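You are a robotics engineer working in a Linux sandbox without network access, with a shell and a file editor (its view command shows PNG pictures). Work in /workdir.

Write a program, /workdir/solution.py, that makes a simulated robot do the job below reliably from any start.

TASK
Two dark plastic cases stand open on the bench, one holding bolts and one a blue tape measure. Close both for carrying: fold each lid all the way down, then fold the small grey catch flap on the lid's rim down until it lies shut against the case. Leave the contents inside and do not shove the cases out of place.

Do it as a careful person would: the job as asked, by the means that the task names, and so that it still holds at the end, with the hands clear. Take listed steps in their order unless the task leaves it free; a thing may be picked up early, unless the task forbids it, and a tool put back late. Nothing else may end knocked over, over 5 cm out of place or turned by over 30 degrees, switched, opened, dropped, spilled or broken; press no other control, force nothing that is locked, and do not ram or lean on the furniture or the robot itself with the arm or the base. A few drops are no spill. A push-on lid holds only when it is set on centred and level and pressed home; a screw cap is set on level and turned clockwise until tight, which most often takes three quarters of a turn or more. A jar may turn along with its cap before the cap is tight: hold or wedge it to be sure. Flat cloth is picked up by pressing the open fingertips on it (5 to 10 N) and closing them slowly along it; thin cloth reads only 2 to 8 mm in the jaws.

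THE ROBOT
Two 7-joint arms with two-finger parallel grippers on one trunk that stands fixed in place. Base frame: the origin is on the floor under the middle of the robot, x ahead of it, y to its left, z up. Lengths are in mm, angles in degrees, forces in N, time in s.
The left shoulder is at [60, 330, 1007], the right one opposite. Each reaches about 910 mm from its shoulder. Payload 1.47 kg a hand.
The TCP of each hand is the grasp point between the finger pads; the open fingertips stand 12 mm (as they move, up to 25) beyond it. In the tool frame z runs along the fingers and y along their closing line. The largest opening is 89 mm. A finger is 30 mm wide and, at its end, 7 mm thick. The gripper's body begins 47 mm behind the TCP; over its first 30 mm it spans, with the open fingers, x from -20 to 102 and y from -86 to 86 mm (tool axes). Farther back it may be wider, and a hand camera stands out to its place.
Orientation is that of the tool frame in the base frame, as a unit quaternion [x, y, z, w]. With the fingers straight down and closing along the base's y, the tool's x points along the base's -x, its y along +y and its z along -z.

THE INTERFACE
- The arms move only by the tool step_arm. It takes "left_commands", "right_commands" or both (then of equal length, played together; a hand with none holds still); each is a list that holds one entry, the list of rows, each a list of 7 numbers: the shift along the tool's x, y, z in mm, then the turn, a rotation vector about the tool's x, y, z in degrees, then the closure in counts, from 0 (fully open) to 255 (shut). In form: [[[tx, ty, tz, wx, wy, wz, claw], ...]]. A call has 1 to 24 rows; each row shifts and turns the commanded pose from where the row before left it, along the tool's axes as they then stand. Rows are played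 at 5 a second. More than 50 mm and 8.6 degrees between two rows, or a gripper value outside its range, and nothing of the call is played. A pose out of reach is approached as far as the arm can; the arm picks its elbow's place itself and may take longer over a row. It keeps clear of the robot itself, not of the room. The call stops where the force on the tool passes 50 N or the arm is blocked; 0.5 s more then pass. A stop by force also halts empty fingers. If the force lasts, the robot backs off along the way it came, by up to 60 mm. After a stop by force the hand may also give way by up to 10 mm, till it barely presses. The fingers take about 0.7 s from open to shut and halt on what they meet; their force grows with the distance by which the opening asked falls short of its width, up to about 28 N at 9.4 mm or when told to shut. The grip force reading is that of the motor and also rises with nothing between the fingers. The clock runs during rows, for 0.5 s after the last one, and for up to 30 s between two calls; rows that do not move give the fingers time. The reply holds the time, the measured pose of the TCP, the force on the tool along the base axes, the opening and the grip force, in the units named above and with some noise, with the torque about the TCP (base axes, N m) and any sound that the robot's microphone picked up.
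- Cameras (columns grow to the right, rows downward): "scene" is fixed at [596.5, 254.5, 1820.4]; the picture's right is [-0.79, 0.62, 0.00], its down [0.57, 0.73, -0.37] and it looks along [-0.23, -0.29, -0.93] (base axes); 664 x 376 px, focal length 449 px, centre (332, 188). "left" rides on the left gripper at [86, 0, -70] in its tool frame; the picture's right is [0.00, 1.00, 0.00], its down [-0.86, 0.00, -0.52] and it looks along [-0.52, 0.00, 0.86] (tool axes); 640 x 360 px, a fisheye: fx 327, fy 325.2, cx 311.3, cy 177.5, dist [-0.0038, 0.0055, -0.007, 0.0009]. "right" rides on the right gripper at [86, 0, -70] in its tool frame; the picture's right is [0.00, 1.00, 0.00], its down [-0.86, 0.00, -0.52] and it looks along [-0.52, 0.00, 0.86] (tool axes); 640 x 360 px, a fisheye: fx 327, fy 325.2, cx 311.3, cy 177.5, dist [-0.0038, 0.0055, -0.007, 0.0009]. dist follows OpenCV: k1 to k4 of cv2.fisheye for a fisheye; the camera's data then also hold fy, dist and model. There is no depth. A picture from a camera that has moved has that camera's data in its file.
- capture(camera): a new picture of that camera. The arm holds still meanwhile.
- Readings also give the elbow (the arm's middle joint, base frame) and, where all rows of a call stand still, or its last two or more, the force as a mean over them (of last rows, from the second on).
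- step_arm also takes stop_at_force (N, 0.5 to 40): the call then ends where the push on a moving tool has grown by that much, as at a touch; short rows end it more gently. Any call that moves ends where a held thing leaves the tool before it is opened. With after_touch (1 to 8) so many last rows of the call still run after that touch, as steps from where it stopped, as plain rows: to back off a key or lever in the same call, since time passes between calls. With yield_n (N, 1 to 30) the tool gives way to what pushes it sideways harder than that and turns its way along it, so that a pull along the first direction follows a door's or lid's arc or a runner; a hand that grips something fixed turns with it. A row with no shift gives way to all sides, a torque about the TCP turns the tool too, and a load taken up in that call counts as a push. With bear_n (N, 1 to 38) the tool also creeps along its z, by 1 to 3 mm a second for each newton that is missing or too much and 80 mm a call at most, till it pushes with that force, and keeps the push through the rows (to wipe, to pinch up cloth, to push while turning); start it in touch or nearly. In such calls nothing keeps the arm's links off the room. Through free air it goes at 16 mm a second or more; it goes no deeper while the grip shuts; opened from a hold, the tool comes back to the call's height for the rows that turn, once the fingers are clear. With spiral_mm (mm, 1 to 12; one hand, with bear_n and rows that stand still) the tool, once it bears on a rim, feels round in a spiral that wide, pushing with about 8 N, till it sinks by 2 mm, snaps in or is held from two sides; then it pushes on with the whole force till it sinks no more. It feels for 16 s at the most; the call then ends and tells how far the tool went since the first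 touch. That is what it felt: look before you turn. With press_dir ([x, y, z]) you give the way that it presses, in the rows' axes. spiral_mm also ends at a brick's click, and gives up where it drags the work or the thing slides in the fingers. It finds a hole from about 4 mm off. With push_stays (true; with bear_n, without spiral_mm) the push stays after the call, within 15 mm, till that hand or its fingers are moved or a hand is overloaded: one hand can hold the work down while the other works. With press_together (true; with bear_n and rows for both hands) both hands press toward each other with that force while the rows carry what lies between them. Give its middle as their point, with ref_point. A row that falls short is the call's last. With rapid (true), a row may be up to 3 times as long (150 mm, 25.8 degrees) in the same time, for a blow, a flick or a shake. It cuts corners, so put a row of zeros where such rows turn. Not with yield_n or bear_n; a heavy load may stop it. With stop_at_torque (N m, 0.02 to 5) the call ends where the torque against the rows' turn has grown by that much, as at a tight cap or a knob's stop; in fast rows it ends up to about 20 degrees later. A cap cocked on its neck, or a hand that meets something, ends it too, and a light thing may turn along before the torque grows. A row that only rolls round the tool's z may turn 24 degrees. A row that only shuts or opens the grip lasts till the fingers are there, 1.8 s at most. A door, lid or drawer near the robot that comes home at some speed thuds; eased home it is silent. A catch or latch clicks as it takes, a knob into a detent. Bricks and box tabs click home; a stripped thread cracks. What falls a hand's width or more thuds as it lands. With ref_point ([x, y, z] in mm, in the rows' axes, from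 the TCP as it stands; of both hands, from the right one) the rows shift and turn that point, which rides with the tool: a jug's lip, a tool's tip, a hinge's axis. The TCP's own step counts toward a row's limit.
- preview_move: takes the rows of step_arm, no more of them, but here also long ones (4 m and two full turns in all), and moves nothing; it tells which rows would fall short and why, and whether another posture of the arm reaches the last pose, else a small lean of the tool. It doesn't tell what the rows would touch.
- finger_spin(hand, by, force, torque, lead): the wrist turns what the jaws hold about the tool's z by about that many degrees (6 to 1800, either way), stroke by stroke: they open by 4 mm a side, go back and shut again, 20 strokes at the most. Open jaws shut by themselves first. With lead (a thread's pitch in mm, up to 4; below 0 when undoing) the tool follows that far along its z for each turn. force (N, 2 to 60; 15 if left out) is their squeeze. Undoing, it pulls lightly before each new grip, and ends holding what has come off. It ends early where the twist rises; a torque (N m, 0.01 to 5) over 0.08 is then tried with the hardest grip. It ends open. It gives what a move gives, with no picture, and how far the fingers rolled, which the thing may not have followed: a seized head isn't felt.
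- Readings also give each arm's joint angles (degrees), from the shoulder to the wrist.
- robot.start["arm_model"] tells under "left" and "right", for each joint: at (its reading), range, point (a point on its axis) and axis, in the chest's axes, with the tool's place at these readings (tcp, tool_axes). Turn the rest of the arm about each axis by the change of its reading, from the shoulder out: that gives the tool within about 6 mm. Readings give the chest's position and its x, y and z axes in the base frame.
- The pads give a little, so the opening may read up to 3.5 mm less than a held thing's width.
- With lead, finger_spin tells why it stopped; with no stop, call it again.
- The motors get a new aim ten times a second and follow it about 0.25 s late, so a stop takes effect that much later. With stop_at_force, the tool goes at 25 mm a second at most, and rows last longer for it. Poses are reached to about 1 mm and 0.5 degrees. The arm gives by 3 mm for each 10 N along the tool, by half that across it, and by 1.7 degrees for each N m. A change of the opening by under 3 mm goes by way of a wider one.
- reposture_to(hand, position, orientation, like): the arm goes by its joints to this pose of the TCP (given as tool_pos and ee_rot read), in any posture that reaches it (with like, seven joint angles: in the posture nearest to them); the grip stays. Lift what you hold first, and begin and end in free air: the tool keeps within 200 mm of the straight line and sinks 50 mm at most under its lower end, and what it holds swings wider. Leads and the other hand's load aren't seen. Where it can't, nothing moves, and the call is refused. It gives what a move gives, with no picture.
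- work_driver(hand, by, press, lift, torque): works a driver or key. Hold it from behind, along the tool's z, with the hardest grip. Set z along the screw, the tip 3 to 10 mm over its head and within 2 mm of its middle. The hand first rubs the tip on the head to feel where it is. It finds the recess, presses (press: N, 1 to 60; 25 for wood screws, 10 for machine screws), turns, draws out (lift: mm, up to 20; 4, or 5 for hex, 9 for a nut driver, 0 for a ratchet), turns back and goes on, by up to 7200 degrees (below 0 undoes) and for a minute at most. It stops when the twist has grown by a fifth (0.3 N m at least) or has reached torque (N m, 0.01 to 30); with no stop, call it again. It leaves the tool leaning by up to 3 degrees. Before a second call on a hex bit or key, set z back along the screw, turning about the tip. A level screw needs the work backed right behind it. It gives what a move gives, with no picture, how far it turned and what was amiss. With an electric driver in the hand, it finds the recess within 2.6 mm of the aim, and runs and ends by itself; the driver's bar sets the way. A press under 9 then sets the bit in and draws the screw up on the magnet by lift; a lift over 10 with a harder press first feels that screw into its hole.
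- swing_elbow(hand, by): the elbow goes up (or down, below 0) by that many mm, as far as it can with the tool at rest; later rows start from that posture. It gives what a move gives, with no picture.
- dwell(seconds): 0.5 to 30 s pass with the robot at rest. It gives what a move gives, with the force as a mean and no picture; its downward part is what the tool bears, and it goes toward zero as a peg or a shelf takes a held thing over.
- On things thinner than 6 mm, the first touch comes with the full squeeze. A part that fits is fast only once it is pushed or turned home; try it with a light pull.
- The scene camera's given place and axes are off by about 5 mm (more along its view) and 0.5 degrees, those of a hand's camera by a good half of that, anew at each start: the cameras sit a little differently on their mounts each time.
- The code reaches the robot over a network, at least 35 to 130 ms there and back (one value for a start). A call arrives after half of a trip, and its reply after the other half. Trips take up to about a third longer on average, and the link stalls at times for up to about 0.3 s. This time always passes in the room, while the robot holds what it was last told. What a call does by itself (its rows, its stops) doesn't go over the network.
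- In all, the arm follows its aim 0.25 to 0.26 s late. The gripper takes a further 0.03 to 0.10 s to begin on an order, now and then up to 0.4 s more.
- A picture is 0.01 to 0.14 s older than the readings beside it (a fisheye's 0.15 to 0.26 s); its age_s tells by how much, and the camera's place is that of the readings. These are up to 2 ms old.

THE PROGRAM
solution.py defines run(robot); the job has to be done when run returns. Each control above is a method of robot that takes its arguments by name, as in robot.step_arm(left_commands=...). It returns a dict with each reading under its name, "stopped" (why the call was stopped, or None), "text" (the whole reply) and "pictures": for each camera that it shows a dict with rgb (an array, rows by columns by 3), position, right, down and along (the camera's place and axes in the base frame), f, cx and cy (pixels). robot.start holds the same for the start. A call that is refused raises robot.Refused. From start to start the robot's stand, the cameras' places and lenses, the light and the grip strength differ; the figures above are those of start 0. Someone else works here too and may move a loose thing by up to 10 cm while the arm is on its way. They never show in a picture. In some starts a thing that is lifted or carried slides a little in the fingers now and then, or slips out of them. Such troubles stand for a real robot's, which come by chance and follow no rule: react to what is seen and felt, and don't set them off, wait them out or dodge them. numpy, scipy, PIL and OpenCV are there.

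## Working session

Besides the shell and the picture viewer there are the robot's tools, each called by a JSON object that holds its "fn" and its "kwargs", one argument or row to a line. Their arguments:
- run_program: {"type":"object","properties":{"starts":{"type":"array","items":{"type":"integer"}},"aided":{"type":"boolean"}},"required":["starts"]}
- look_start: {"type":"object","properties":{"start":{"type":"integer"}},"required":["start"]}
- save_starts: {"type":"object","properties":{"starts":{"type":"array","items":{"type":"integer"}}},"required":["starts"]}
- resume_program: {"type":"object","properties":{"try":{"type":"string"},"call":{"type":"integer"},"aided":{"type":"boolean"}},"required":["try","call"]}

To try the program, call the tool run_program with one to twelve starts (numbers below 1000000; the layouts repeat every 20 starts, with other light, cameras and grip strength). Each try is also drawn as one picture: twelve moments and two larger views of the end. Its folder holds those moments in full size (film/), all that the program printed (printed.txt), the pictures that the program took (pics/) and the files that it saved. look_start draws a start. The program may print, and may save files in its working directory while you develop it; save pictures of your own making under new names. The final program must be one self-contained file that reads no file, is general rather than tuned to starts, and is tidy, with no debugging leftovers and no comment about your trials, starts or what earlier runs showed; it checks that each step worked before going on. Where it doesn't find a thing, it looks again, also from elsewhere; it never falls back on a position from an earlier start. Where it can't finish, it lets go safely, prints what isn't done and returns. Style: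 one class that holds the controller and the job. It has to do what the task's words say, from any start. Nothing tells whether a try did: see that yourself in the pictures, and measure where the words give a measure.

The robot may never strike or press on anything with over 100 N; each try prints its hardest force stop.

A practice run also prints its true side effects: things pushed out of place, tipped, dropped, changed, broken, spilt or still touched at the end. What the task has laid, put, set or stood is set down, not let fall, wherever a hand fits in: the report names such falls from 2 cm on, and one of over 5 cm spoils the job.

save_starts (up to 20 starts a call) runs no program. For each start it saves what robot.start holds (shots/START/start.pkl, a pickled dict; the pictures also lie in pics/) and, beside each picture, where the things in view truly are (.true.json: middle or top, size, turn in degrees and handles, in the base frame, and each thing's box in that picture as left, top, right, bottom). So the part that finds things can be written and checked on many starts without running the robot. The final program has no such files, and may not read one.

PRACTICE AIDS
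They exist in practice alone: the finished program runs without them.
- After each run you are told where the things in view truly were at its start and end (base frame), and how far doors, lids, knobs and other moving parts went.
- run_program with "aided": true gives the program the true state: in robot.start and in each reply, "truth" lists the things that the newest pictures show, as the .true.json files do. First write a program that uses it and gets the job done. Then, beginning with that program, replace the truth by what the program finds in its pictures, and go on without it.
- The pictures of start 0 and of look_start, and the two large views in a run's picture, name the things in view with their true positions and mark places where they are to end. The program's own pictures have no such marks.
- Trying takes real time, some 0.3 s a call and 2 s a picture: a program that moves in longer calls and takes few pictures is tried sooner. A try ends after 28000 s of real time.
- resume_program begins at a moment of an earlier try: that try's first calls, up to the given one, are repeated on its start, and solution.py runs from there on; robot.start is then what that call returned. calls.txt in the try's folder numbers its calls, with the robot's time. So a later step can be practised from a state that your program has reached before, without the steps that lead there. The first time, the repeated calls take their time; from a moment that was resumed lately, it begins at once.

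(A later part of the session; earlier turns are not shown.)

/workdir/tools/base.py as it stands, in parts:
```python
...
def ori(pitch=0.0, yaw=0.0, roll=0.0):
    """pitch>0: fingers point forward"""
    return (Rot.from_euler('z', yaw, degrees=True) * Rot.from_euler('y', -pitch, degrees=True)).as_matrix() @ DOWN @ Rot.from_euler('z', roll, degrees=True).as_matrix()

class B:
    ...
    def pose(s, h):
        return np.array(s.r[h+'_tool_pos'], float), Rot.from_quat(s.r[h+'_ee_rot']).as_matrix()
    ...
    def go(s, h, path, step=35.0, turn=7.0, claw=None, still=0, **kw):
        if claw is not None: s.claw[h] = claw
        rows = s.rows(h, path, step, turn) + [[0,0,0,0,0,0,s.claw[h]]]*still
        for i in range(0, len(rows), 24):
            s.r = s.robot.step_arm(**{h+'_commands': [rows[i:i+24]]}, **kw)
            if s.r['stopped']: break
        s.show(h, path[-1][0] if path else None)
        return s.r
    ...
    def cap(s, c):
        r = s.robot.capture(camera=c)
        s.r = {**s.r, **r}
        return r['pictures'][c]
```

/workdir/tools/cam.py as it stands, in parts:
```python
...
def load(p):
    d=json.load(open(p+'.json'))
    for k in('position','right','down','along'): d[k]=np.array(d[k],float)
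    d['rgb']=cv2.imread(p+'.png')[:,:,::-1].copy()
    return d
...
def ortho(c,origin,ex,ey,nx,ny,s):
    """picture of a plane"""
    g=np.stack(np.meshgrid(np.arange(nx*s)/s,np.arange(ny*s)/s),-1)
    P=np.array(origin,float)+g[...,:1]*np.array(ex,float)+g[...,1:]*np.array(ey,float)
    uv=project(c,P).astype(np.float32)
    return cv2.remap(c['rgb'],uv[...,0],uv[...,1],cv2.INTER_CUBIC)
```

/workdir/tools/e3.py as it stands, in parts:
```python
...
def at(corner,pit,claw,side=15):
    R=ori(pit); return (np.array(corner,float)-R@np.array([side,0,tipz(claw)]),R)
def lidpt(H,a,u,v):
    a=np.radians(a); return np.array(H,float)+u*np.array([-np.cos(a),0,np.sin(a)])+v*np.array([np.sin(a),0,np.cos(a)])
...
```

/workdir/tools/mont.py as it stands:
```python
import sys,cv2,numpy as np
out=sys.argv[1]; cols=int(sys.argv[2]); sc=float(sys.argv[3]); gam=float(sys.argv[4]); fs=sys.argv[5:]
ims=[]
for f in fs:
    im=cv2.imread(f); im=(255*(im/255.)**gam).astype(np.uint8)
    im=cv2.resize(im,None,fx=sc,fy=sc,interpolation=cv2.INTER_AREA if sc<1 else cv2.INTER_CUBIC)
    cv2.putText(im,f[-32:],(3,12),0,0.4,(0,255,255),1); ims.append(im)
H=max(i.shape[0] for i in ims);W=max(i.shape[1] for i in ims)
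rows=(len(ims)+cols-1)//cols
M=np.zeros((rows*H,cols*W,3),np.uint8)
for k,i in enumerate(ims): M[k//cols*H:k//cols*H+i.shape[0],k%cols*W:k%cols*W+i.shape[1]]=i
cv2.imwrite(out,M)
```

```bash
cd /workdir; ls runs/004_start0 runs/004_start0/pics | grep -v json | tr '\n' ' '; echo; cut -c1-170 runs/004_start0/log.txt | sed 's/aim=\[[^]]*\]//'
```

```text
runs/004_start0: calls.txt film film.png log.txt pics printed.txt solution.py  runs/004_start0/pics: 000_left.png 000_right.png 000_scene.png 006_left.png 007_scene.png 033_left.png 036_left.png 038_left.png 042_left.png 044_left.png 052_right.png 053_scene.png 080_right.png 082_right.png 084_right.png 088_right.png 090_right.png 094_scene.png 
t=1.6 right  p=[330.1, -250.8, 1250.1] F=[-0.4, 0.3, 0.1] w=88.5   lid=74.0@[612, -50, 953] catch=90.0@[584, -50, 1075]
t=3.8 left  p=[489.1, 200.5, 1134.3] F=[1.2, 0.4, 0.2] w=60.9   lid=73.9@[592, 200, 930] catch=90.0@[564, 200, 1052]
t=5.8 left  p=[590.9, 200.1, 1117.4] F=[0.9, 0.1, -0.5] w=60.9   lid=73.9@[592, 200, 930] catch=90.0@[564, 200, 1052]
t=9.3 left  p=[605.9, 200.2, 1064.8] F=[0.5, 0.1, 0.0] w=60.9   lid=73.9@[592, 200, 930] catch=90.0@[564, 200, 1052]
t=11.5 left  p=[593.6, 200.1, 1061.7] F=[0.5, 0.6, 0.4] w=60.9   lid=73.9@[592, 200, 930] catch=90.0@[564, 200, 1052]
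t=13.3 left  p=[583.1, 200.6, 1061.3] F=[-0.6, 0.2, -0.3] w=60.9   lid=72.4@[592, 200, 930] catch=90.0@[561, 200, 1051]
t=15.1 left  p=[572.1, 200.1, 1057.5] F=[0.7, -0.1, 0.0] w=60.9  ['heard: thud'] lid=-0.0@[592, 200, 930] catch=89.9@[467, 200, 937]
t=16.9 left  p=[561.3, 199.3, 1055.3] F=[0.0, -0.3, -0.2] w=60.9   lid=-0.0@[592, 200, 930] catch=89.9@[467, 200, 937]
t=18.7 left  p=[550.9, 200.5, 1048.8] F=[-1.2, -0.5, 0.5] w=60.9   lid=-0.0@[592, 200, 930] catch=89.9@[467, 200, 937]
t=20.5 left  p=[542.4, 200.1, 1043.4] F=[0.4, 0.2, 0.6] w=60.9   lid=-0.0@[592, 200, 930] catch=89.9@[467, 200, 937]
t=22.3 left  p=[531.8, 199.9, 1037.4] F=[-0.3, -1.1, -0.8] w=60.9   lid=-0.0@[592, 200, 930] catch=89.9@[467, 200, 937]
t=24.1 left  p=[524.1, 199.5, 1029.5] F=[0.1, -0.6, -0.3] w=60.9   lid=-0.0@[592, 200, 930] catch=89.9@[467, 200, 937]
t=25.9 left  p=[516.8, 200.3, 1021.2] F=[1.0, -0.4, -0.3] w=60.9   lid=-0.0@[592, 200, 930] catch=89.9@[467, 200, 937]
t=27.7 left  p=[510.3, 199.8, 1012.3] F=[0.4, -0.6, -0.8] w=60.9   lid=-0.0@[592, 200, 930] catch=89.9@[467, 200, 937]
t=29.4 left  p=[505.1, 200.8, 1001.7] F=[0.2, 0.6, 0.1] w=60.9   lid=-0.0@[592, 200, 930] catch=89.9@[467, 200, 937]
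t=31.2 left  p=[500.1, 199.1, 992.1] F=[0.1, -0.2, -0.9] w=60.9   lid=-0.0@[592, 200, 930] catch=89.9@[467, 200, 937]
t=32.8 left  p=[497.9, 200.5, 984.0] F=[0.2, 0.2, 0.4] w=60.9   lid=-0.0@[592, 200, 930] catch=89.9@[467, 200, 937]
t=34.2 left  p=[496.3, 200.0, 981.5] F=[0.2, 0.1, 0.0] w=60.9   lid=-0.0@[592, 200, 930] catch=89.9@[467, 200, 937]
t=35.8 left  p=[496.3, 200.0, 976.9] F=[0.1, 0.0, -0.6] w=60.9   lid=-0.0@[592, 200, 930] catch=89.9@[467, 200, 937]
t=37.2 left  p=[496.2, 200.0, 976.0] F=[0.0, -0.3, 0.2] w=60.9   lid=-0.0@[592, 200, 930] catch=89.9@[467, 200, 937]
t=38.6 left  p=[494.7, 200.0, 973.5] F=[0.5, -0.9, -0.6] w=60.9   lid=-0.0@[592, 200, 930] catch=89.9@[467, 200, 937]
t=40.0 left  p=[495.0, 199.7, 971.3] F=[-0.5, 0.0, 0.4] w=60.9   lid=-0.0@[592, 200, 930] catch=89.9@[467, 200, 937]
t=41.0 left  p=[495.7, 199.8, 1037.5] F=[0.0, 0.0, 0.4] w=60.9   lid=-0.0@[592, 200, 930] catch=89.9@[467, 200, 937]
t=42.2 left  p=[447.3, 200.3, 1020.1] F=[0.4, 1.2, -0.6] w=88.6   lid=-0.0@[592, 200, 930] catch=89.9@[467, 200, 937]
t=43.3 left  p=[447.0, 200.0, 990.6] F=[0.0, 0.2, -0.1] w=88.6   lid=-0.0@[592, 200, 930] catch=89.9@[467, 200, 937]
t=45.0 left  p=[426.6, 199.3, 980.1] F=[-0.1, -0.6, -0.6] w=88.6   lid=-0.0@[592, 200, 930] catch=89.9@[467, 200, 937]
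t=46.4 left  p=[467.4, 181.1, 1004.0] F=[0.4, -0.1, 0.6] w=88.6   lid=-0.0@[592, 200, 930] catch=89.9@[467, 200, 937]
t=49.6 left  p=[466.1, 179.2, 1004.7] F=[0.9, 0.2, -0.2] w=88.6   lid=-0.0@[592, 200, 930] catch=89.9@[467, 200, 937]
t=51.2 left  p=[457.7, 180.1, 986.2] F=[-0.1, 0.1, 0.1] w=88.6   lid=-0.0@[592, 200, 930] catch=89.9@[467, 200, 937]
t=54.7 left  p=[466.9, 199.7, 1048.8] F=[-0.2, 0.5, -0.6] w=88.6   lid=-0.0@[592, 200, 930] catch=89.9@[467, 200, 937]
t=56.9 left  p=[329.4, 280.3, 1251.9] F=[0.9, 1.1, -0.8] w=88.6   lid=-0.0@[592, 200, 930] catch=89.9@[467, 200, 937]
t=59.1 right  p=[488.3, -50.0, 1156.4] F=[0.1, 0.2, -0.3] w=60.8   lid=74.0@[612, -50, 953] catch=90.0@[584, -50, 1075]
t=61.3 right  p=[625.1, -49.4, 1146.6] F=[-0.2, 0.2, 0.3] w=60.8   lid=74.0@[612, -50, 953] catch=90.0@[584, -50, 1075]
t=64.8 right  p=[641.2, -50.5, 1090.5] F=[-0.3, -0.2, 0.2] w=60.8   lid=74.0@[612, -50, 953] catch=90.0@[584, -50, 1075]
t=67.0 right  p=[628.0, -49.4, 1089.1] F=[0.6, 0.5, -0.3] w=60.8   lid=74.0@[612, -50, 953] catch=90.0@[584, -50, 1075]
t=68.8 right  p=[617.1, -50.0, 1088.8] F=[-0.1, -0.1, 0.0] w=60.8   lid=73.6@[612, -50, 953] catch=90.0@[583, -50, 1075]
t=70.7 right  p=[604.1, -50.0, 1087.5] F=[-0.1, -0.8, 0.4] w=60.8   lid=67.1@[612, -50, 953] catch=90.0@[570, -50, 1071]
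t=72.5 right  p=[594.7, -49.9, 1086.3] F=[0.2, 0.1, -1.0] w=60.8  ['heard: thud'] lid=-0.0@[612, -50, 953] catch=89.9@[487, -50, 960]
t=74.5 right  p=[582.2, -49.9, 1081.9] F=[0.1, 0.1, 0.3] w=60.8   lid=-0.0@[612, -50, 953] catch=89.9@[487, -50, 960]
t=76.2 right  p=[571.9, -49.8, 1078.0] F=[0.0, -0.5, -0.1] w=60.8   lid=-0.0@[612, -50, 953] catch=89.9@[487, -50, 960]
t=78.0 right  p=[561.9, -50.4, 1071.8] F=[0.6, -0.5, 0.4] w=60.8   lid=-0.0@[612, -50, 953] catch=89.9@[487, -50, 960]
t=79.8 right  p=[551.8, -50.1, 1065.4] F=[-0.2, -0.6, 0.1] w=60.8   lid=-0.0@[612, -50, 953] catch=89.9@[487, -50, 960]
t=81.6 right  p=[543.0, -49.6, 1057.4] F=[0.9, 0.0, -0.4] w=60.8   lid=-0.0@[612, -50, 953] catch=89.9@[487, -50, 960]
t=83.4 right  p=[535.7, -50.7, 1048.4] F=[-1.6, 0.0, 1.2] w=60.8   lid=-0.0@[612, -50, 953] catch=89.9@[487, -50, 960]
t=85.2 right  p=[528.6, -49.3, 1040.1] F=[-0.1, 0.0, -0.1] w=60.8   lid=-0.0@[612, -50, 953] catch=89.9@[487, -50, 960]
t=87.2 right  p=[522.7, -49.9, 1030.0] F=[0.1, 0.4, 0.4] w=60.8   lid=-0.0@[612, -50, 953] catch=89.9@[487, -50, 960]
t=89.2 right  p=[519.0, -50.7, 1022.1] F=[0.0, -0.5, 0.0] w=60.8   lid=-0.0@[612, -50, 953] catch=89.9@[487, -50, 960]
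t=90.6 right  p=[516.5, -50.3, 1019.1] F=[0.0, 0.3, -0.1] w=60.8   lid=-0.0@[612, -50, 953] catch=89.9@[487, -50, 960]
t=92.0 right  p=[515.9, -49.4, 1015.2] F=[0.1, 0.4, -1.0] w=60.8   lid=-0.0@[612, -50, 953] catch=89.9@[487, -50, 960]
t=93.4 right  p=[515.2, -50.3, 1014.0] F=[-0.1, 0.0, -0.1] w=60.8   lid=-0.0@[612, -50, 953] catch=89.9@[487, -50, 960]
t=94.8 right  p=[514.8, -49.7, 1011.9] F=[0.3, -0.9, 0.0] w=60.8   lid=-0.0@[612, -50, 953] catch=89.9@[487, -50, 960]
t=96.2 right  p=[514.1, -50.3, 1008.8] F=[-0.7, 0.3, 0.1] w=60.8   lid=-0.0@[612, -50, 953] catch=89.9@[487, -50, 960]
t=97.2 right  p=[516.8, -50.0, 1074.2] F=[1.2, 0.5, 0.3] w=60.8   lid=-0.0@[612, -50, 953] catch=89.9@[487, -50, 960]
t=98.4 right  p=[466.6, -49.3, 1045.4] F=[0.0, -0.4, 0.6] w=88.8   lid=-0.0@[612, -50, 953] catch=89.9@[487, -50, 960]
t=99.7 right  p=[467.0, -49.5, 1011.5] F=[0.0, 0.1, 0.0] w=88.8   lid=-0.0@[612, -50, 953] catch=89.9@[487, -50, 960]
t=101.4 right  p=[446.5, -51.1, 1003.1] F=[-0.5, -1.1, -0.6] w=88.8   lid=-0.0@[612, -50, 953] catch=89.9@[487, -50, 960]
t=102.8 right  p=[487.7, -29.6, 1027.9] F=[-0.6, -0.6, -0.2] w=88.8   lid=-0.0@[612, -50, 953] catch=89.9@[487, -50, 960]
t=106.0 right  p=[487.0, -30.5, 1028.4] F=[0.8, 0.5, 0.0] w=88.8   lid=-0.0@[612, -50, 953] catch=89.9@[487, -50, 960]
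t=107.6 right  p=[477.3, -30.3, 1009.6] F=[0.0, 0.2, -0.1] w=88.8   lid=-0.0@[612, -50, 953] catch=89.9@[487, -50, 960]
t=111.2 right  p=[486.8, -49.0, 1070.9] F=[-0.8, 0.3, -0.9] w=88.8   lid=-0.0@[612, -50, 953] catch=89.9@[487, -50, 960]
t=113.8 right  p=[328.4, -280.0, 1249.1] F=[0.6, 0.5, 0.3] w=88.8   lid=-0.0@[612, -50, 953] catch=89.9@[487, -50, 960]
```

```bash
cd /workdir; P=runs/004_start0/pics; python3 tools/mont.py viz/a.png 2 1.4 0.6 $P/033_left.png $P/038_left.png $P/042_left.png $P/044_left.png $P/084_right.png $P/090_right.png
```

```text
(no output)
```

View /workdir/viz/a.png

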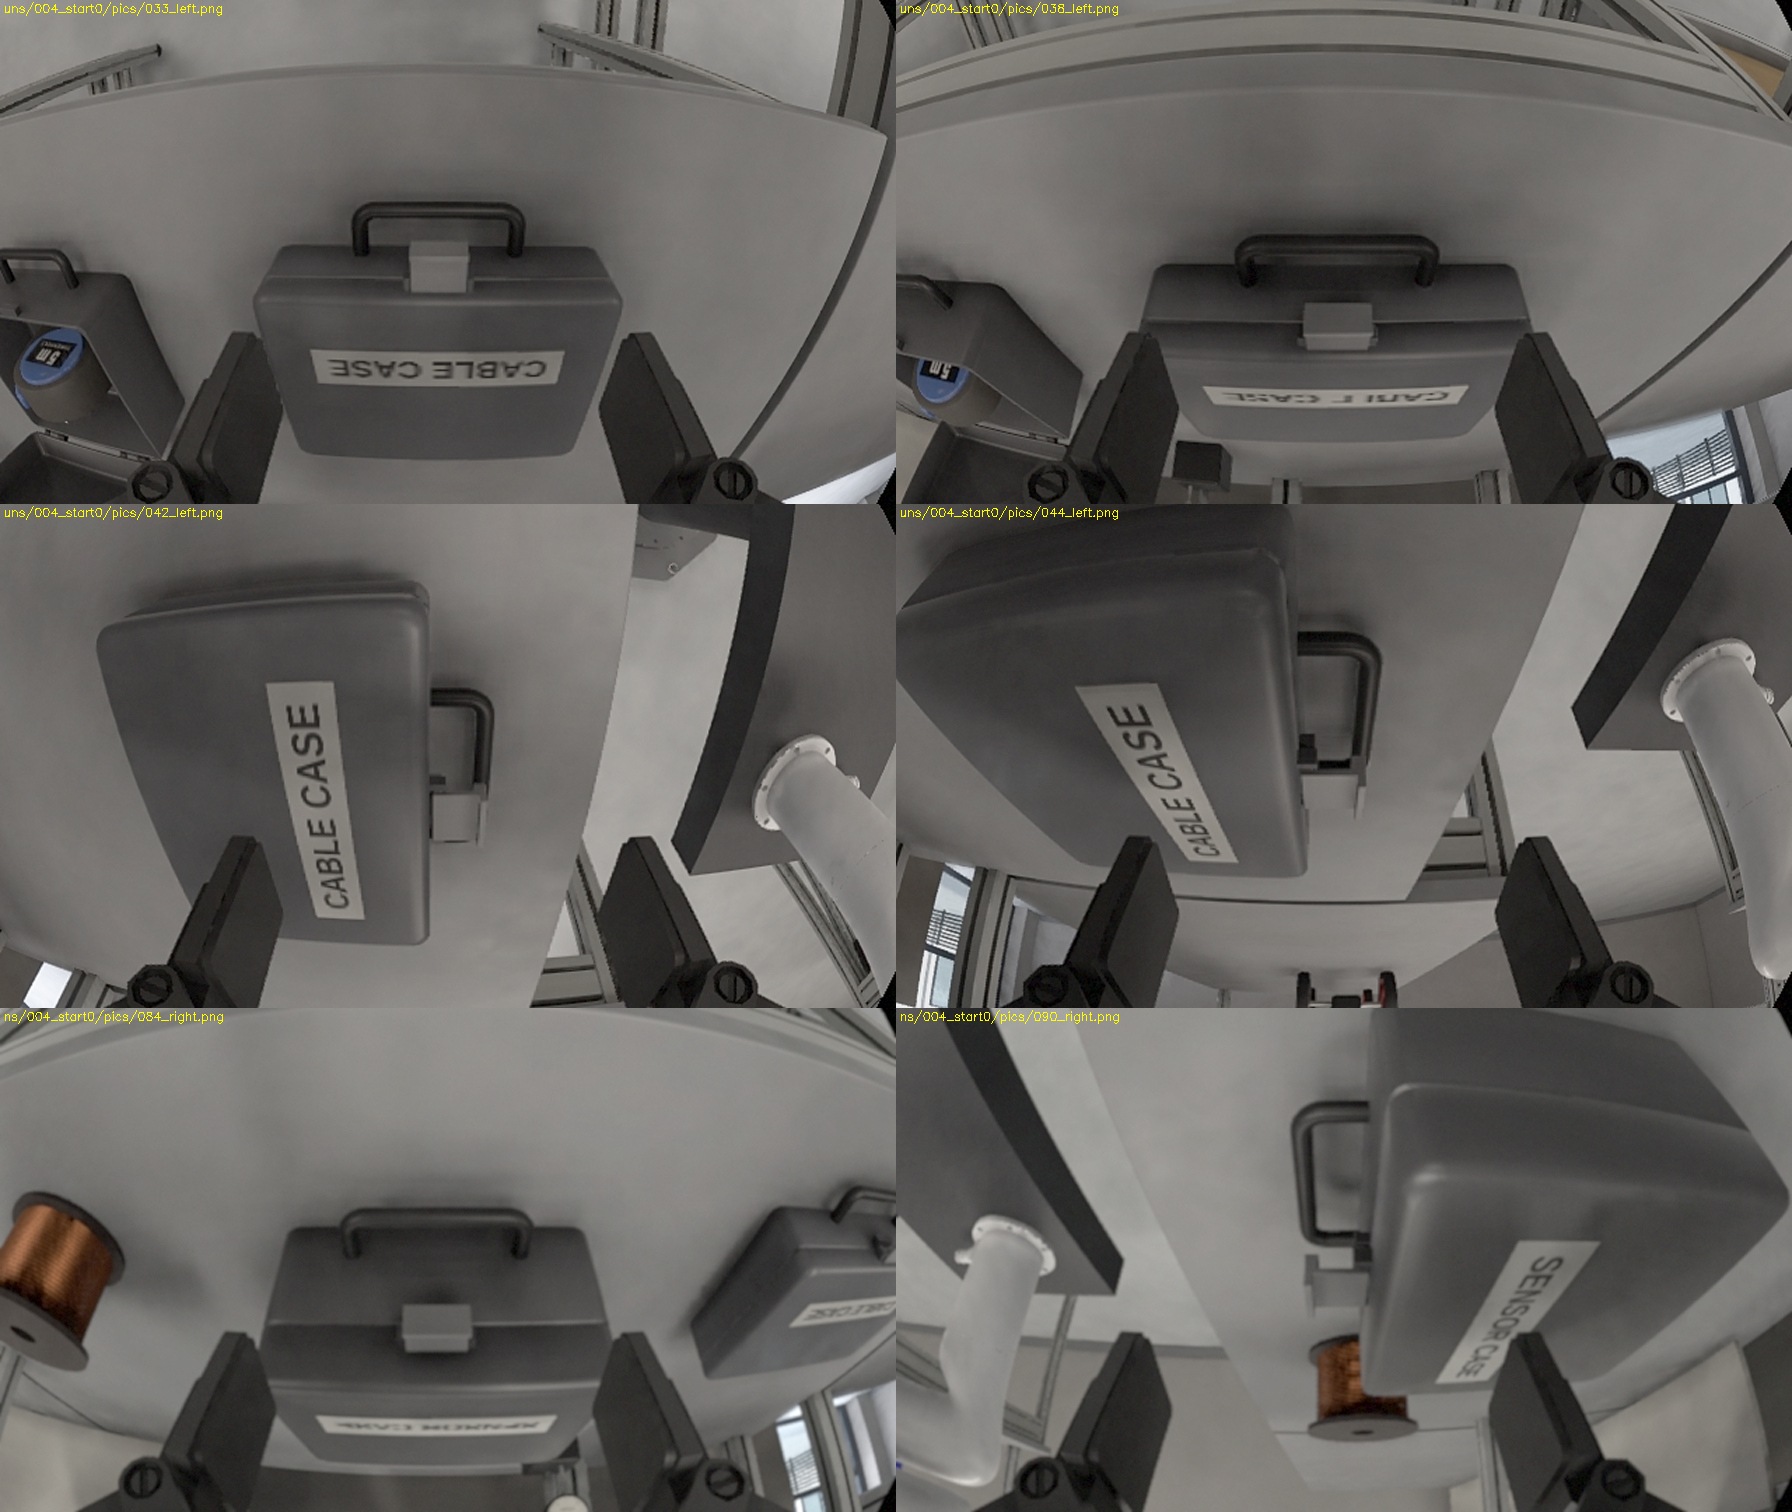

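```bash
cd /workdir; cat > tools/t2.py <<'E'
import sys;sys.path.insert(0,'tools')
from cam import *
def gridim(c,origin,ex,ey,nx,ny,s,lab0,lab1,sg1,title):
    im=ortho(c,origin,ex,ey,nx,ny,s)[:,:,::-1].astype(float)
    lo,hi=np.percentile(im,[.5,99.5]); im=(255*np.clip((im-lo)/(hi-lo),0,1)**0.7).astype(np.uint8).copy()
    for i in range(0,nx,10):
        cv2.putText(im,str(lab0+i),(i*s+2,10),0,.35,(0,255,255))
        for j in range(0,ny,10): cv2.circle(im,(i*s,j*s),1,(0,0,255),-1)
    for j in range(10,ny,10): cv2.putText(im,str(lab1+sg1*j),(2,j*s),0,.35,(0,255,255))
    cv2.putText(im,title,(40,ny*s-5),0,.5,(0,255,0))
    return im
P='runs/004_start0/pics/'
A=[gridim(load(P+'044_left'),(430,212,970),(1,0,0),(0,0,-1),70,70,8,430,970,-1,'y=212'),
gridim(load(P+'090_right'),(450,-62,990),(1,0,0),(0,0,-1),70,70,8,450,990,-1,'y=-62'),
gridim(load(P+'038_left'),(449,165,970),(0,1,0),(0,0,-1),70,70,8,165,970,-1,'x=449')]
B=[gridim(load(P+'038_left'),(470,150,960),(0,1,0),(0,0,-1),70,70,8,150,960,-1,'x=470'),
gridim(load(P+'042_left'),(430,180,912),(1,0,0),(0,1,0),70,70,8,430,180,1,'z=912'),
gridim(load('runs/002_start0/pics/008_left'),(470,150,960),(0,1,0),(0,0,-1),70,70,8,150,960,-1,'x=470')]
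cv2.imwrite('viz/a.png',np.vstack([np.hstack(A),np.hstack(B)]))
E
python3 tools/t2.py
```

```text
(no output)
```

View /workdir/viz/a.png

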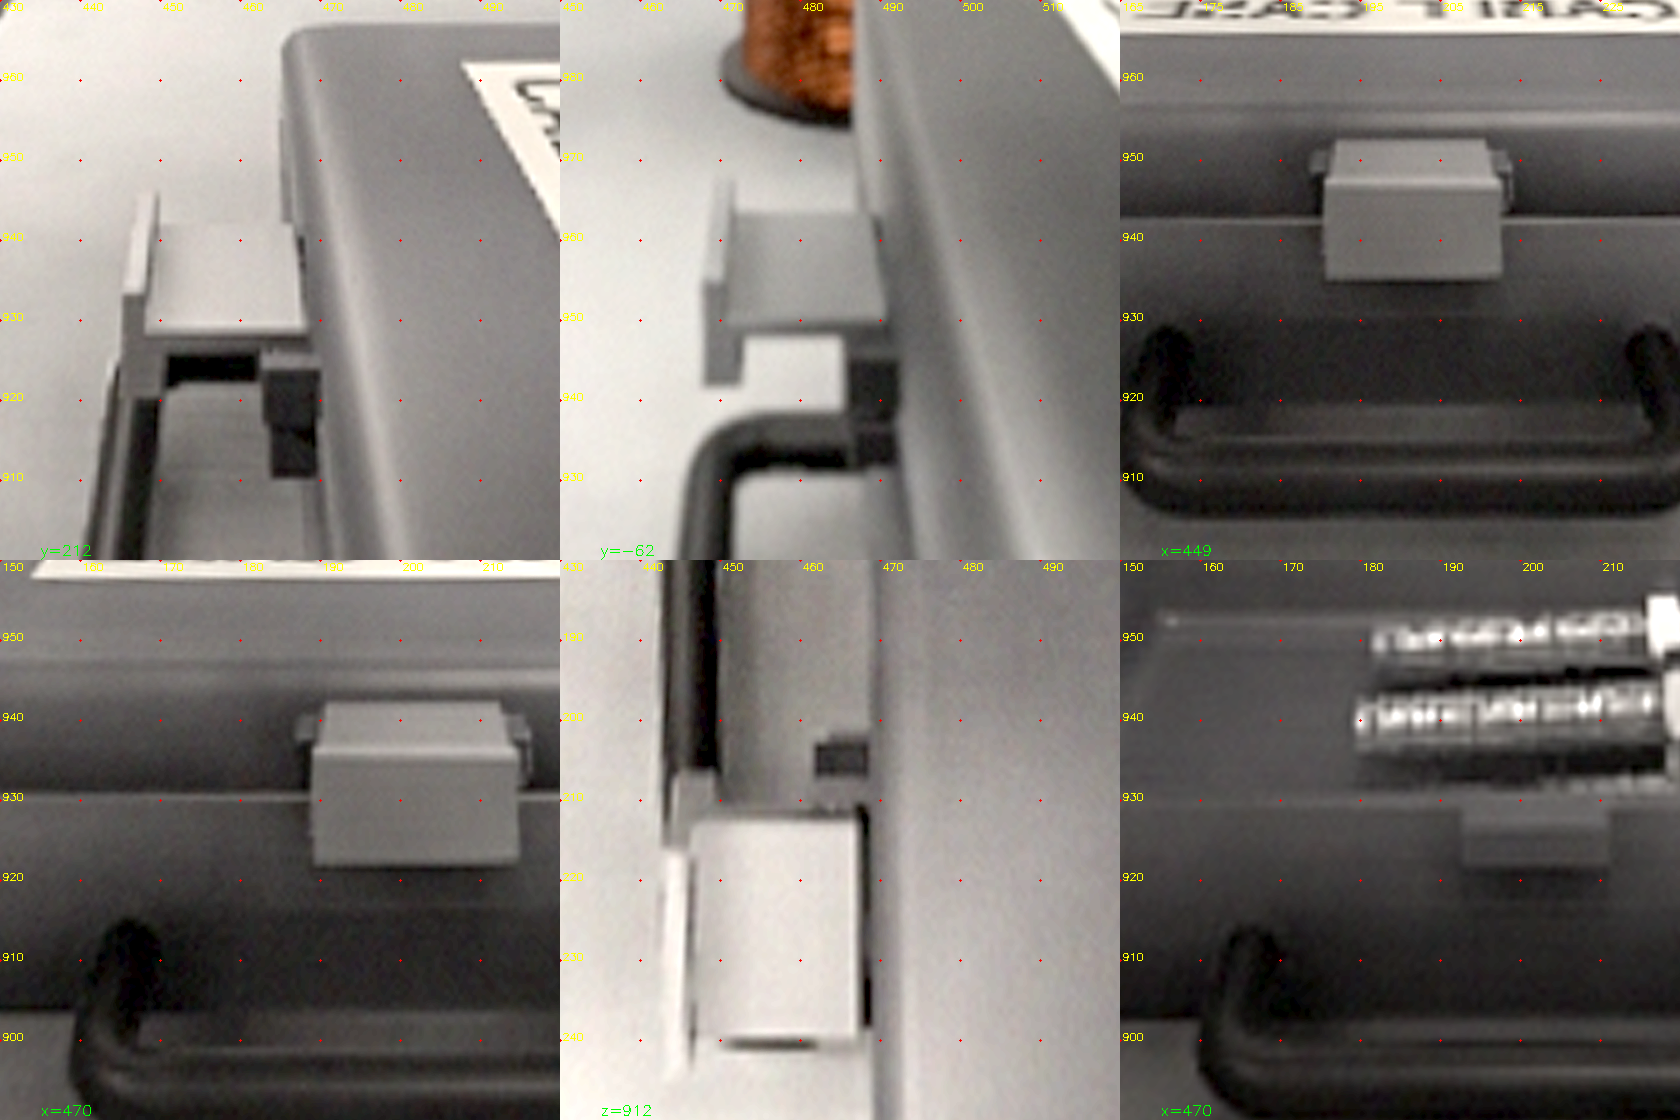

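```bash
cd /workdir; sed -n '1,/^def run/p' tools/e3.py | head -n -1 >> tools/base.py; cat > tools/e4.py <<'E'
def run(robot):
    b=B(robot)
    for h,C,pit,dx in(('left',(467,200,937),0,-9),('right',(487,-50,960),10,-12)):
        C=np.array(C,float);cl=255
        def far(x,z): return at(C+[x,0,z],pit,cl,side=-15)
        b.go(h,[far(dx,80)],claw=cl); b.cap(h)
        b.go(h,[far(dx,16)],claw=cl)
        for z in range(12,-19,-3):
            b.go(h,[far(dx,z)],step=2,still=4,stop_at_force=10)
            if b.r['stopped']: break
        for x in range(dx+1,-2,2):
            b.go(h,[far(x,z)],step=2,still=4,stop_at_force=10)
            if b.r['stopped']: break
        b.go(h,[far(-20,z+5),far(-20,60)],step=10)
        x,y,z=C
        b.go(h,[((x-20,y,z+83),ori(0))],claw=0); b.cap(h)
        b.go(h,[((x-40,y,z+43),ori(20))],claw=0); b.cap(h)
        sg=1 if h=='left' else -1
        b.go(h,[((x,y,z+120),ori(0,0))])
        b.go(h,[((330,sg*280,1250),ori(0))])
    b.cap('scene')
E
cat tools/base.py tools/e4.py > solution.py
```

```text
(no output)
```

{"fn": "resume_program", "kwargs": {
  "try": "004_start0",
  "call": 76,
  "aided": true
}}

```text
start 0: the program ran to its end; ended at 193 s after 51 calls; force stops 0; side effects: none; picture: runs/005_start0/film.png
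truly, at the start (base frame, mm): cable case lid middle [586.0, 200.0, 992.0], turned to 73.9 degrees (shut 0.0, open 110.0); cable case catch middle [564.0, 200.0, 1061.0], turned to 90.0 degrees (shut 0.0, open 90.0); sensor case lid middle [615.0, -50.0, 1018.0], turned to 74.0 degrees (shut 0.0, open 110.0); sensor case catch middle [584.0, -50.0, 1084.0], turned to 90.0 degrees (shut 0.0, open 90.0); bit case catch middle [714.0, -91.0, 1258.0], turned to -0.0 degrees (shut 0.0, open 90.0); tape measure middle [550.0, -50.0, 937.0], turned -90.0 degrees; copper wire reel middle [500.0, -268.0, 932.0], turned -90.0 degrees; sensor case middle [538.0, -50.0, 928.0], turned -90.0 degrees; socket set case catch middle [714.0, -259.0, 1262.0], turned to -0.0 degrees (shut 0.0, open 90.0)
truly, at the end (base frame, mm): cable case lid middle [536.0, 200.0, 941.0], turned to -0.0 degrees (shut 0.0, open 110.0); cable case catch middle [470.0, 200.0, 928.0], turned to -0.0 degrees (shut 0.0, open 90.0); sensor case lid middle [557.0, -50.0, 973.0], turned to -0.0 degrees (shut 0.0, open 110.0); sensor case catch middle [491.0, -51.0, 951.0], turned to -0.0 degrees (shut 0.0, open 90.0); copper wire reel middle [500.0, -268.0, 932.0], turned -90.0 degrees; socket set case catch middle [714.0, -259.0, 1262.0], turned to -0.0 degrees (shut 0.0, open 90.0); charger case catch middle [714.0, 295.0, 1197.0], turned to -0.0 degrees (shut 0.0, open 90.0); cable case middle [524.0, 200.0, 917.0], turned -90.0 degrees; bit case catch middle [714.0, -91.0, 1258.0], turned to -0.0 degrees (shut 0.0, open 90.0); socket set case middle [768.0, -259.0, 1249.0], turned -90.0 degrees
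truly, parts that move: cable case lid turns from 0 (shut) to 110 (open) degrees: 73.9 at the start, -0 to 73.9 on the way, -0 at the end; cable case catch turns from 0 (shut) to 90 (open) degrees: 90 at the start, -0 to 90 on the way, -0 at the end; sensor case lid turns from 0 (shut) to 110 (open) degrees: 74 at the start, -0 to 74 on the way, -0 at the end; sensor case catch turns from 0 (shut) to 90 (open) degrees: 90 at the start, -0 to 90 on the way, -0 at the end; bit case catch turns from 0 (shut) to 90 (open) degrees: -0 at the start, -0 to -0 on the way, -0 at the end; socket set case catch turns from 0 (shut) to 90 (open) degrees: -0 at the start, -0 to -0 on the way, -0 at the end; charger case catch turns from 0 (shut) to 90 (open) degrees: -0 at the start, -0 to -0 on the way, -0 at the end; charger case lid turns from 0 (shut) to 110 (open) degrees: -0 at the start, -0 to -0 on the way, -0 at the end
```

```bash
cd /workdir; ls runs/005_start0/pics | grep -v json | tr '\n' ' '; echo; cut -c1-170 runs/005_start0/log.txt | sed 's/aim=\[[^]]*\]//; s/lid=[^c]*//'; P=runs/005_start0/pics; python3 tools/mont.py viz/a.png 2 1.2 0.6 $(ls $P/*left.png $P/*right.png | grep -v 000_)
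```

```text
096_scene.png 098_left.png 120_left.png 122_left.png 127_right.png 150_right.png 152_right.png 156_scene.png 
t=116.4 left  p=[442.1, 200.1, 1039.5] F=[-0.2, -0.4, -0.3] w=0.0   catch=89.9@[467, 200, 937]
t=117.7 left  p=[444.1, 200.0, 979.1] F=[0.8, 0.2, 1.3] w=0.0   catch=89.9@[467, 200, 937]
t=119.7 left  p=[442.6, 199.8, 972.8] F=[0.1, -0.1, -0.4] w=0.0   catch=89.9@[467, 200, 937]
t=121.5 left  p=[442.7, 199.4, 970.2] F=[0.6, 0.5, 0.6] w=0.0   catch=89.9@[467, 200, 937]
t=123.2 left  p=[442.6, 200.8, 967.8] F=[-0.4, 0.4, -0.1] w=0.0   catch=81.5@[467, 200, 937]
t=125.1 left  p=[442.7, 199.4, 964.2] F=[-0.3, 0.1, -0.2] w=0.0   catch=69.0@[467, 200, 937]
t=126.8 left  p=[443.4, 199.8, 960.8] F=[-0.2, -0.4, -0.4] w=0.0   catch=51.5@[467, 200, 937]
t=128.7 left  p=[443.1, 199.7, 958.4] F=[-0.9, 0.3, -1.3] w=0.0   catch=41.0@[467, 200, 937]
t=130.5 left  p=[442.2, 200.4, 955.8] F=[0.1, -0.4, -1.0] w=0.0   catch=33.8@[467, 200, 937]
t=132.4 left  p=[443.6, 199.6, 951.9] F=[-0.4, 0.1, 0.2] w=0.0   catch=19.5@[467, 200, 937]
t=134.2 left  p=[442.8, 200.4, 949.3] F=[-0.5, -0.2, 0.9] w=0.0   catch=16.7@[467, 200, 937]
t=136.0 left  p=[442.9, 199.7, 945.8] F=[-0.3, -1.0, -0.2] w=0.0  ['heard: click'] catch=-0.0@[467, 200, 937]
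t=137.8 left  p=[442.8, 200.4, 943.1] F=[0.5, 0.9, 0.1] w=0.0   catch=-0.0@[467, 200, 937]
t=139.4 left  p=[443.4, 200.0, 943.2] F=[-0.9, 0.4, -0.4] w=0.0   catch=-0.0@[467, 200, 937]
t=141.2 left  p=[447.0, 200.0, 943.6] F=[0.4, 0.2, -0.7] w=0.0   catch=-0.0@[471, 200, 937]
t=142.8 left  p=[448.1, 200.4, 943.5] F=[-0.2, 0.4, 0.5] w=0.0   catch=-0.0@[472, 200, 937]
t=145.4 left  p=[431.6, 198.9, 1021.4] F=[-0.4, -0.6, 0.1] w=0.0   catch=-0.0@[472, 200, 937]
t=146.9 left  p=[447.4, 200.5, 1019.4] F=[-0.2, -0.3, -0.2] w=88.7   catch=-0.0@[472, 200, 937]
t=148.2 left  p=[426.4, 200.2, 980.5] F=[-0.6, -0.3, -0.1] w=88.7   catch=-0.0@[472, 200, 937]
t=149.6 left  p=[468.4, 199.3, 1056.2] F=[-0.5, 0.5, -0.2] w=88.7   catch=-0.0@[472, 200, 937]
t=151.8 left  p=[329.5, 279.7, 1250.7] F=[0.4, -0.1, -0.3] w=88.7   catch=-0.0@[472, 200, 937]
t=154.4 right  p=[456.6, -50.0, 1063.1] F=[0.8, 0.3, 0.8] w=0.1   catch=89.9@[487, -50, 960]
t=155.5 right  p=[457.4, -49.7, 996.4] F=[1.4, 0.5, -0.7] w=0.1   catch=89.9@[487, -50, 960]
t=157.3 right  p=[455.2, -51.0, 993.0] F=[-1.1, -0.4, 0.4] w=0.1   catch=89.9@[487, -50, 960]
t=159.1 right  p=[455.8, -49.9, 990.4] F=[-0.3, 0.3, 0.1] w=0.1   catch=86.8@[487, -50, 960]
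t=160.9 right  p=[456.0, -49.9, 987.2] F=[-0.5, 0.3, 1.2] w=0.1   catch=75.8@[487, -50, 960]
t=162.7 right  p=[456.0, -49.6, 983.9] F=[-0.3, 0.2, 0.3] w=0.1   catch=65.0@[487, -50, 960]
t=164.4 right  p=[456.1, -49.7, 981.4] F=[0.4, 0.2, -0.1] w=0.1   catch=56.6@[487, -50, 960]
t=166.2 right  p=[456.1, -49.7, 978.7] F=[-0.1, 0.0, 0.0] w=0.1   catch=47.6@[487, -50, 960]
t=168.0 right  p=[455.6, -50.5, 975.3] F=[-0.9, -1.1, -0.3] w=0.1   catch=36.3@[487, -50, 960]
t=169.8 right  p=[456.4, -49.7, 972.2] F=[0.6, 0.6, -0.3] w=0.1   catch=23.6@[487, -50, 960]
t=171.6 right  p=[455.9, -50.4, 969.1] F=[-0.7, -0.3, 1.4] w=0.1   catch=13.9@[487, -50, 960]
t=173.4 right  p=[456.1, -50.5, 966.9] F=[0.8, 0.6, -0.5] w=0.1   catch=11.7@[487, -50, 960]
t=175.2 right  p=[455.6, -49.3, 962.1] F=[0.3, -0.6, 0.5] w=0.1  ['heard: click'] catch=0.1@[487, -50, 960]
t=176.8 right  p=[457.3, -50.3, 963.7] F=[0.2, 0.7, 0.5] w=0.1   catch=0.1@[487, -50, 960]
t=178.4 right  p=[458.5, -50.5, 963.7] F=[0.2, 0.0, -0.5] w=0.1   catch=0.1@[487, -50, 960]
t=180.2 right  p=[461.2, -50.1, 963.5] F=[-1.7, 0.6, -0.4] w=0.1   catch=-0.0@[489, -50, 960]
t=181.8 right  p=[463.3, -49.4, 963.1] F=[-1.5, -0.2, 0.0] w=0.1   catch=-0.0@[491, -50, 960]
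t=183.4 right  p=[465.4, -50.1, 963.1] F=[-1.4, -0.3, 0.1] w=0.1   catch=-0.0@[493, -51, 960]
t=186.0 right  p=[447.6, -49.9, 1041.1] F=[-0.8, -0.7, -0.1] w=0.1   catch=-0.0@[493, -51, 960]
t=187.1 right  p=[467.1, -49.9, 1042.8] F=[0.4, 0.4, 0.9] w=88.8   catch=-0.0@[493, -51, 960]
t=188.4 right  p=[447.3, -50.8, 1003.1] F=[-0.7, -1.7, 0.0] w=88.8   catch=-0.0@[493, -51, 960]
t=189.8 right  p=[486.5, -48.3, 1080.5] F=[-0.1, -0.1, -0.1] w=88.8   catch=-0.0@[493, -51, 960]
t=192.4 right  p=[328.2, -281.1, 1249.8] F=[0.3, -0.1, 0.1] w=88.8   catch=-0.0@[493, -51, 960]
```

View /workdir/viz/a.png

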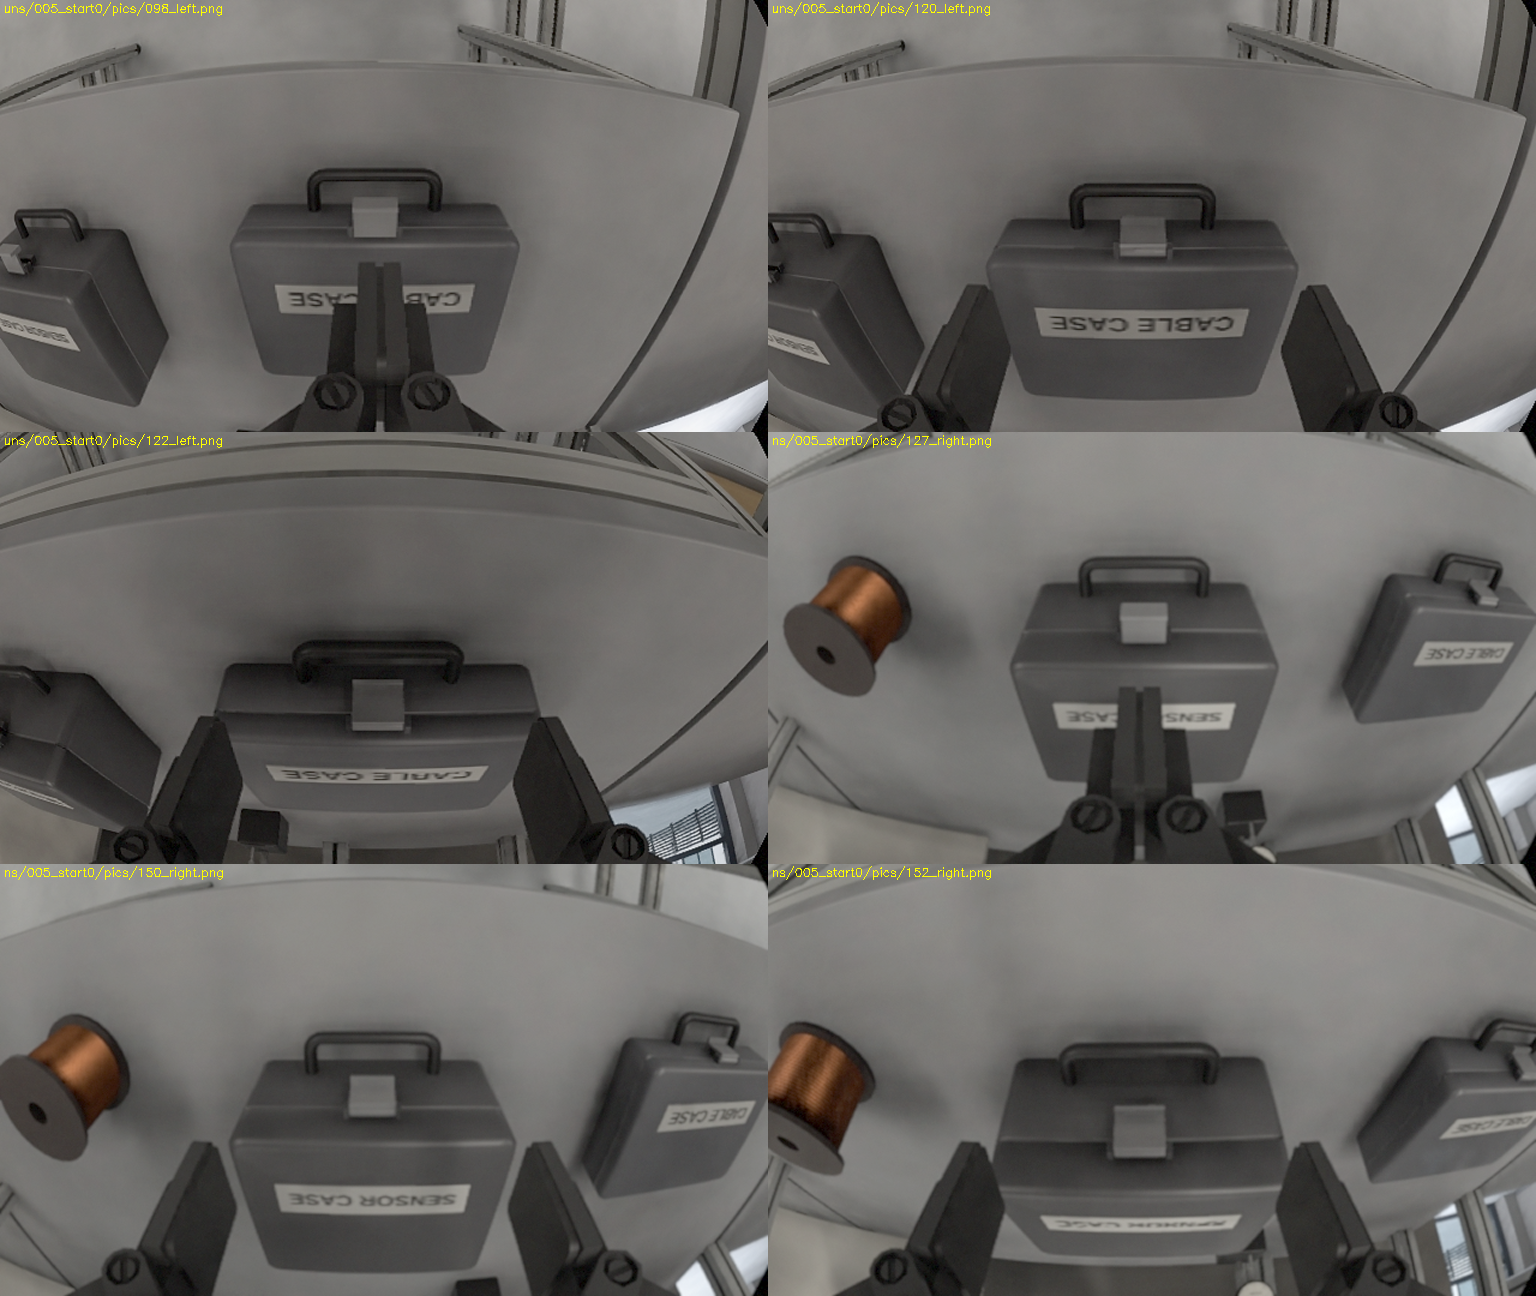

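```bash
cd /workdir; cat > tools/e5.py <<'E'
def claw_of(w): return int(round(255*(1-w/88.8)))
def tipw(w): return float(np.interp(w,[0,33,61,75,89],[24.3,24.8,21.2,17.6,12.5]))
def fork(H,a,th,w,L,sg,gap=0):
    t=np.radians(th); d=np.array([np.sin(t),0,-np.cos(t)]); n=np.array([-np.cos(t),0,-np.sin(t)])
    K=lidpt(H,a,145,4)
    return K+(L-tipw(w))*d+(gap-w/2)*n, ori(th,0,-90*sg)
def run(robot):
    b=B(robot)
    b.go('right',[((330,-250,1250),ori(0))])
    for h,H,T in(('left',(592,200,930),23),('right',(612,-50,953),38)):
        sg=1 if h=='left' else -1
        b.go(h,[((430,H[1],H[2]+200),ori(0))],still=2); b.cap(h)
        w=28
        b.go(h,[fork(H,74,22,w,-35,sg,7)],claw=claw_of(w),still=2); b.cap(h)
        b.go(h,[fork(H,74,22,w,13,sg,7)],step=5,stop_at_force=4); b.cap(h)
        for a in (70,66,62,58):
            b.go(h,[fork(H,a,max(22,90-a-4),w,13,sg,3)],step=3)
        b.cap(h)
        w=68
        b.go(h,[fork(H,52,34,w,14,sg)],claw=claw_of(w),step=3); b.cap(h)
        for a in (44,36,28,20,12,6,3,0,-1.5):
            b.go(h,[fork(H,a,np.interp(a,[0,52],[52,34]),w,13,sg)],step=4,turn=2,stop_at_force=5)
        b.cap(h);b.cap('scene')
        p,R=b.pose(h)
        b.go(h,[(p+[-25,0,0],R),(p+[-40,0,50],R)],step=8)
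        C=np.array(H,float)+[-125,0,7]
        def tipat(x,z,th):
            t=np.radians(th); d=np.array([np.sin(t),0,-np.cos(t)]); n=np.array([-np.cos(t),0,-np.sin(t)])
            return C+[x,0,z]+7*n-24.3*d, ori(th,0,-90*sg)
        th=8
        b.go(h,[tipat(-11,50,th)],claw=255,still=2); b.cap(h)
        b.go(h,[tipat(-11,14,th)],step=10)
        for z in (5,0,-5,-10,-13,-16,-18):
            b.go(h,[tipat(-11,z,th)],step=2,stop_at_force=6)
        for x in (-10,-9,-8,-7,-6):
            b.go(h,[tipat(x,-16,th)],step=2,stop_at_force=6)
        b.go(h,[tipat(-18,-12,th),tipat(-18,50,th)],step=10,still=2); b.cap(h)
        b.go(h,[((430,H[1],H[2]+120),ori(0))],claw=0,still=2); b.cap(h)
        b.go(h,[((330,sg*280,1250),ori(0))])
    b.cap('scene')
E
cat tools/base.py tools/e5.py > solution.py
```

```text
(no output)
```

{"fn": "run_program", "kwargs": {
  "starts": [0],
  "aided": true
}}

```text
start 0: the program ran to its end; ended at 115 s after 92 calls; force stops 0; side effects: none; picture: runs/006_start0/film.png
truly, at the start (base frame, mm): cable case lid middle [586.0, 200.0, 992.0], turned to 73.9 degrees (shut 0.0, open 110.0); cable case catch middle [564.0, 200.0, 1061.0], turned to 90.0 degrees (shut 0.0, open 90.0); sensor case lid middle [615.0, -50.0, 1018.0], turned to 74.0 degrees (shut 0.0, open 110.0); sensor case catch middle [584.0, -50.0, 1084.0], turned to 90.0 degrees (shut 0.0, open 90.0); bit case catch middle [714.0, -91.0, 1258.0], turned to -0.0 degrees (shut 0.0, open 90.0); tape measure middle [550.0, -50.0, 937.0], turned -90.0 degrees; copper wire reel middle [500.0, -268.0, 932.0], turned -90.0 degrees; sensor case middle [538.0, -50.0, 928.0], turned -90.0 degrees; socket set case catch middle [714.0, -259.0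, 1262.0], turned to -0.0 degrees (shut 0.0, open 90.0)
truly, at the end (base frame, mm): cable case lid middle [535.0, 200.0, 941.0], turned to -0.0 degrees (shut 0.0, open 110.0); cable case catch middle [469.0, 200.0, 928.0], turned to -0.0 degrees (shut 0.0, open 90.0); sensor case lid middle [554.0, -50.0, 973.0], turned to -0.0 degrees (shut 0.0, open 110.0); sensor case catch middle [488.0, -50.0, 951.0], turned to -0.0 degrees (shut 0.0, open 90.0); copper wire reel middle [500.0, -268.0, 932.0], turned -90.0 degrees; socket set case catch middle [714.0, -259.0, 1262.0], turned to -0.0 degrees (shut 0.0, open 90.0); charger case catch middle [714.0, 295.0, 1197.0], turned to -0.0 degrees (shut 0.0, open 90.0); cable case middle [522.0, 200.0, 917.0], turned -90.0 degrees; bit case catch middle [714.0, -91.0, 1258.0], turned to -0.0 degrees (shut 0.0, open 90.0); socket set case middle [768.0, -259.0, 1249.0], turned -90.0 degrees
truly, parts that move: cable case lid turns from 0 (shut) to 110 (open) degrees: 73.9 at the start, -0 to 73.9 on the way, -0 at the end; cable case catch turns from 0 (shut) to 90 (open) degrees: 90 at the start, -0 to 90 on the way, -0 at the end; sensor case lid turns from 0 (shut) to 110 (open) degrees: 74 at the start, -0 to 74 on the way, -0 at the end; sensor case catch turns from 0 (shut) to 90 (open) degrees: 90 at the start, -0 to 90 on the way, -0 at the end; bit case catch turns from 0 (shut) to 90 (open) degrees: -0 at the start, -0 to -0 on the way, -0 at the end; socket set case catch turns from 0 (shut) to 90 (open) degrees: -0 at the start, -0 to -0 on the way, -0 at the end; charger case catch turns from 0 (shut) to 90 (open) degrees: -0 at the start, -0 to -0 on the way, -0 at the end; charger case lid turns from 0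 (shut) to 110 (open) degrees: -0 at the start, -0 to -0 on the way, -0 at the end
```

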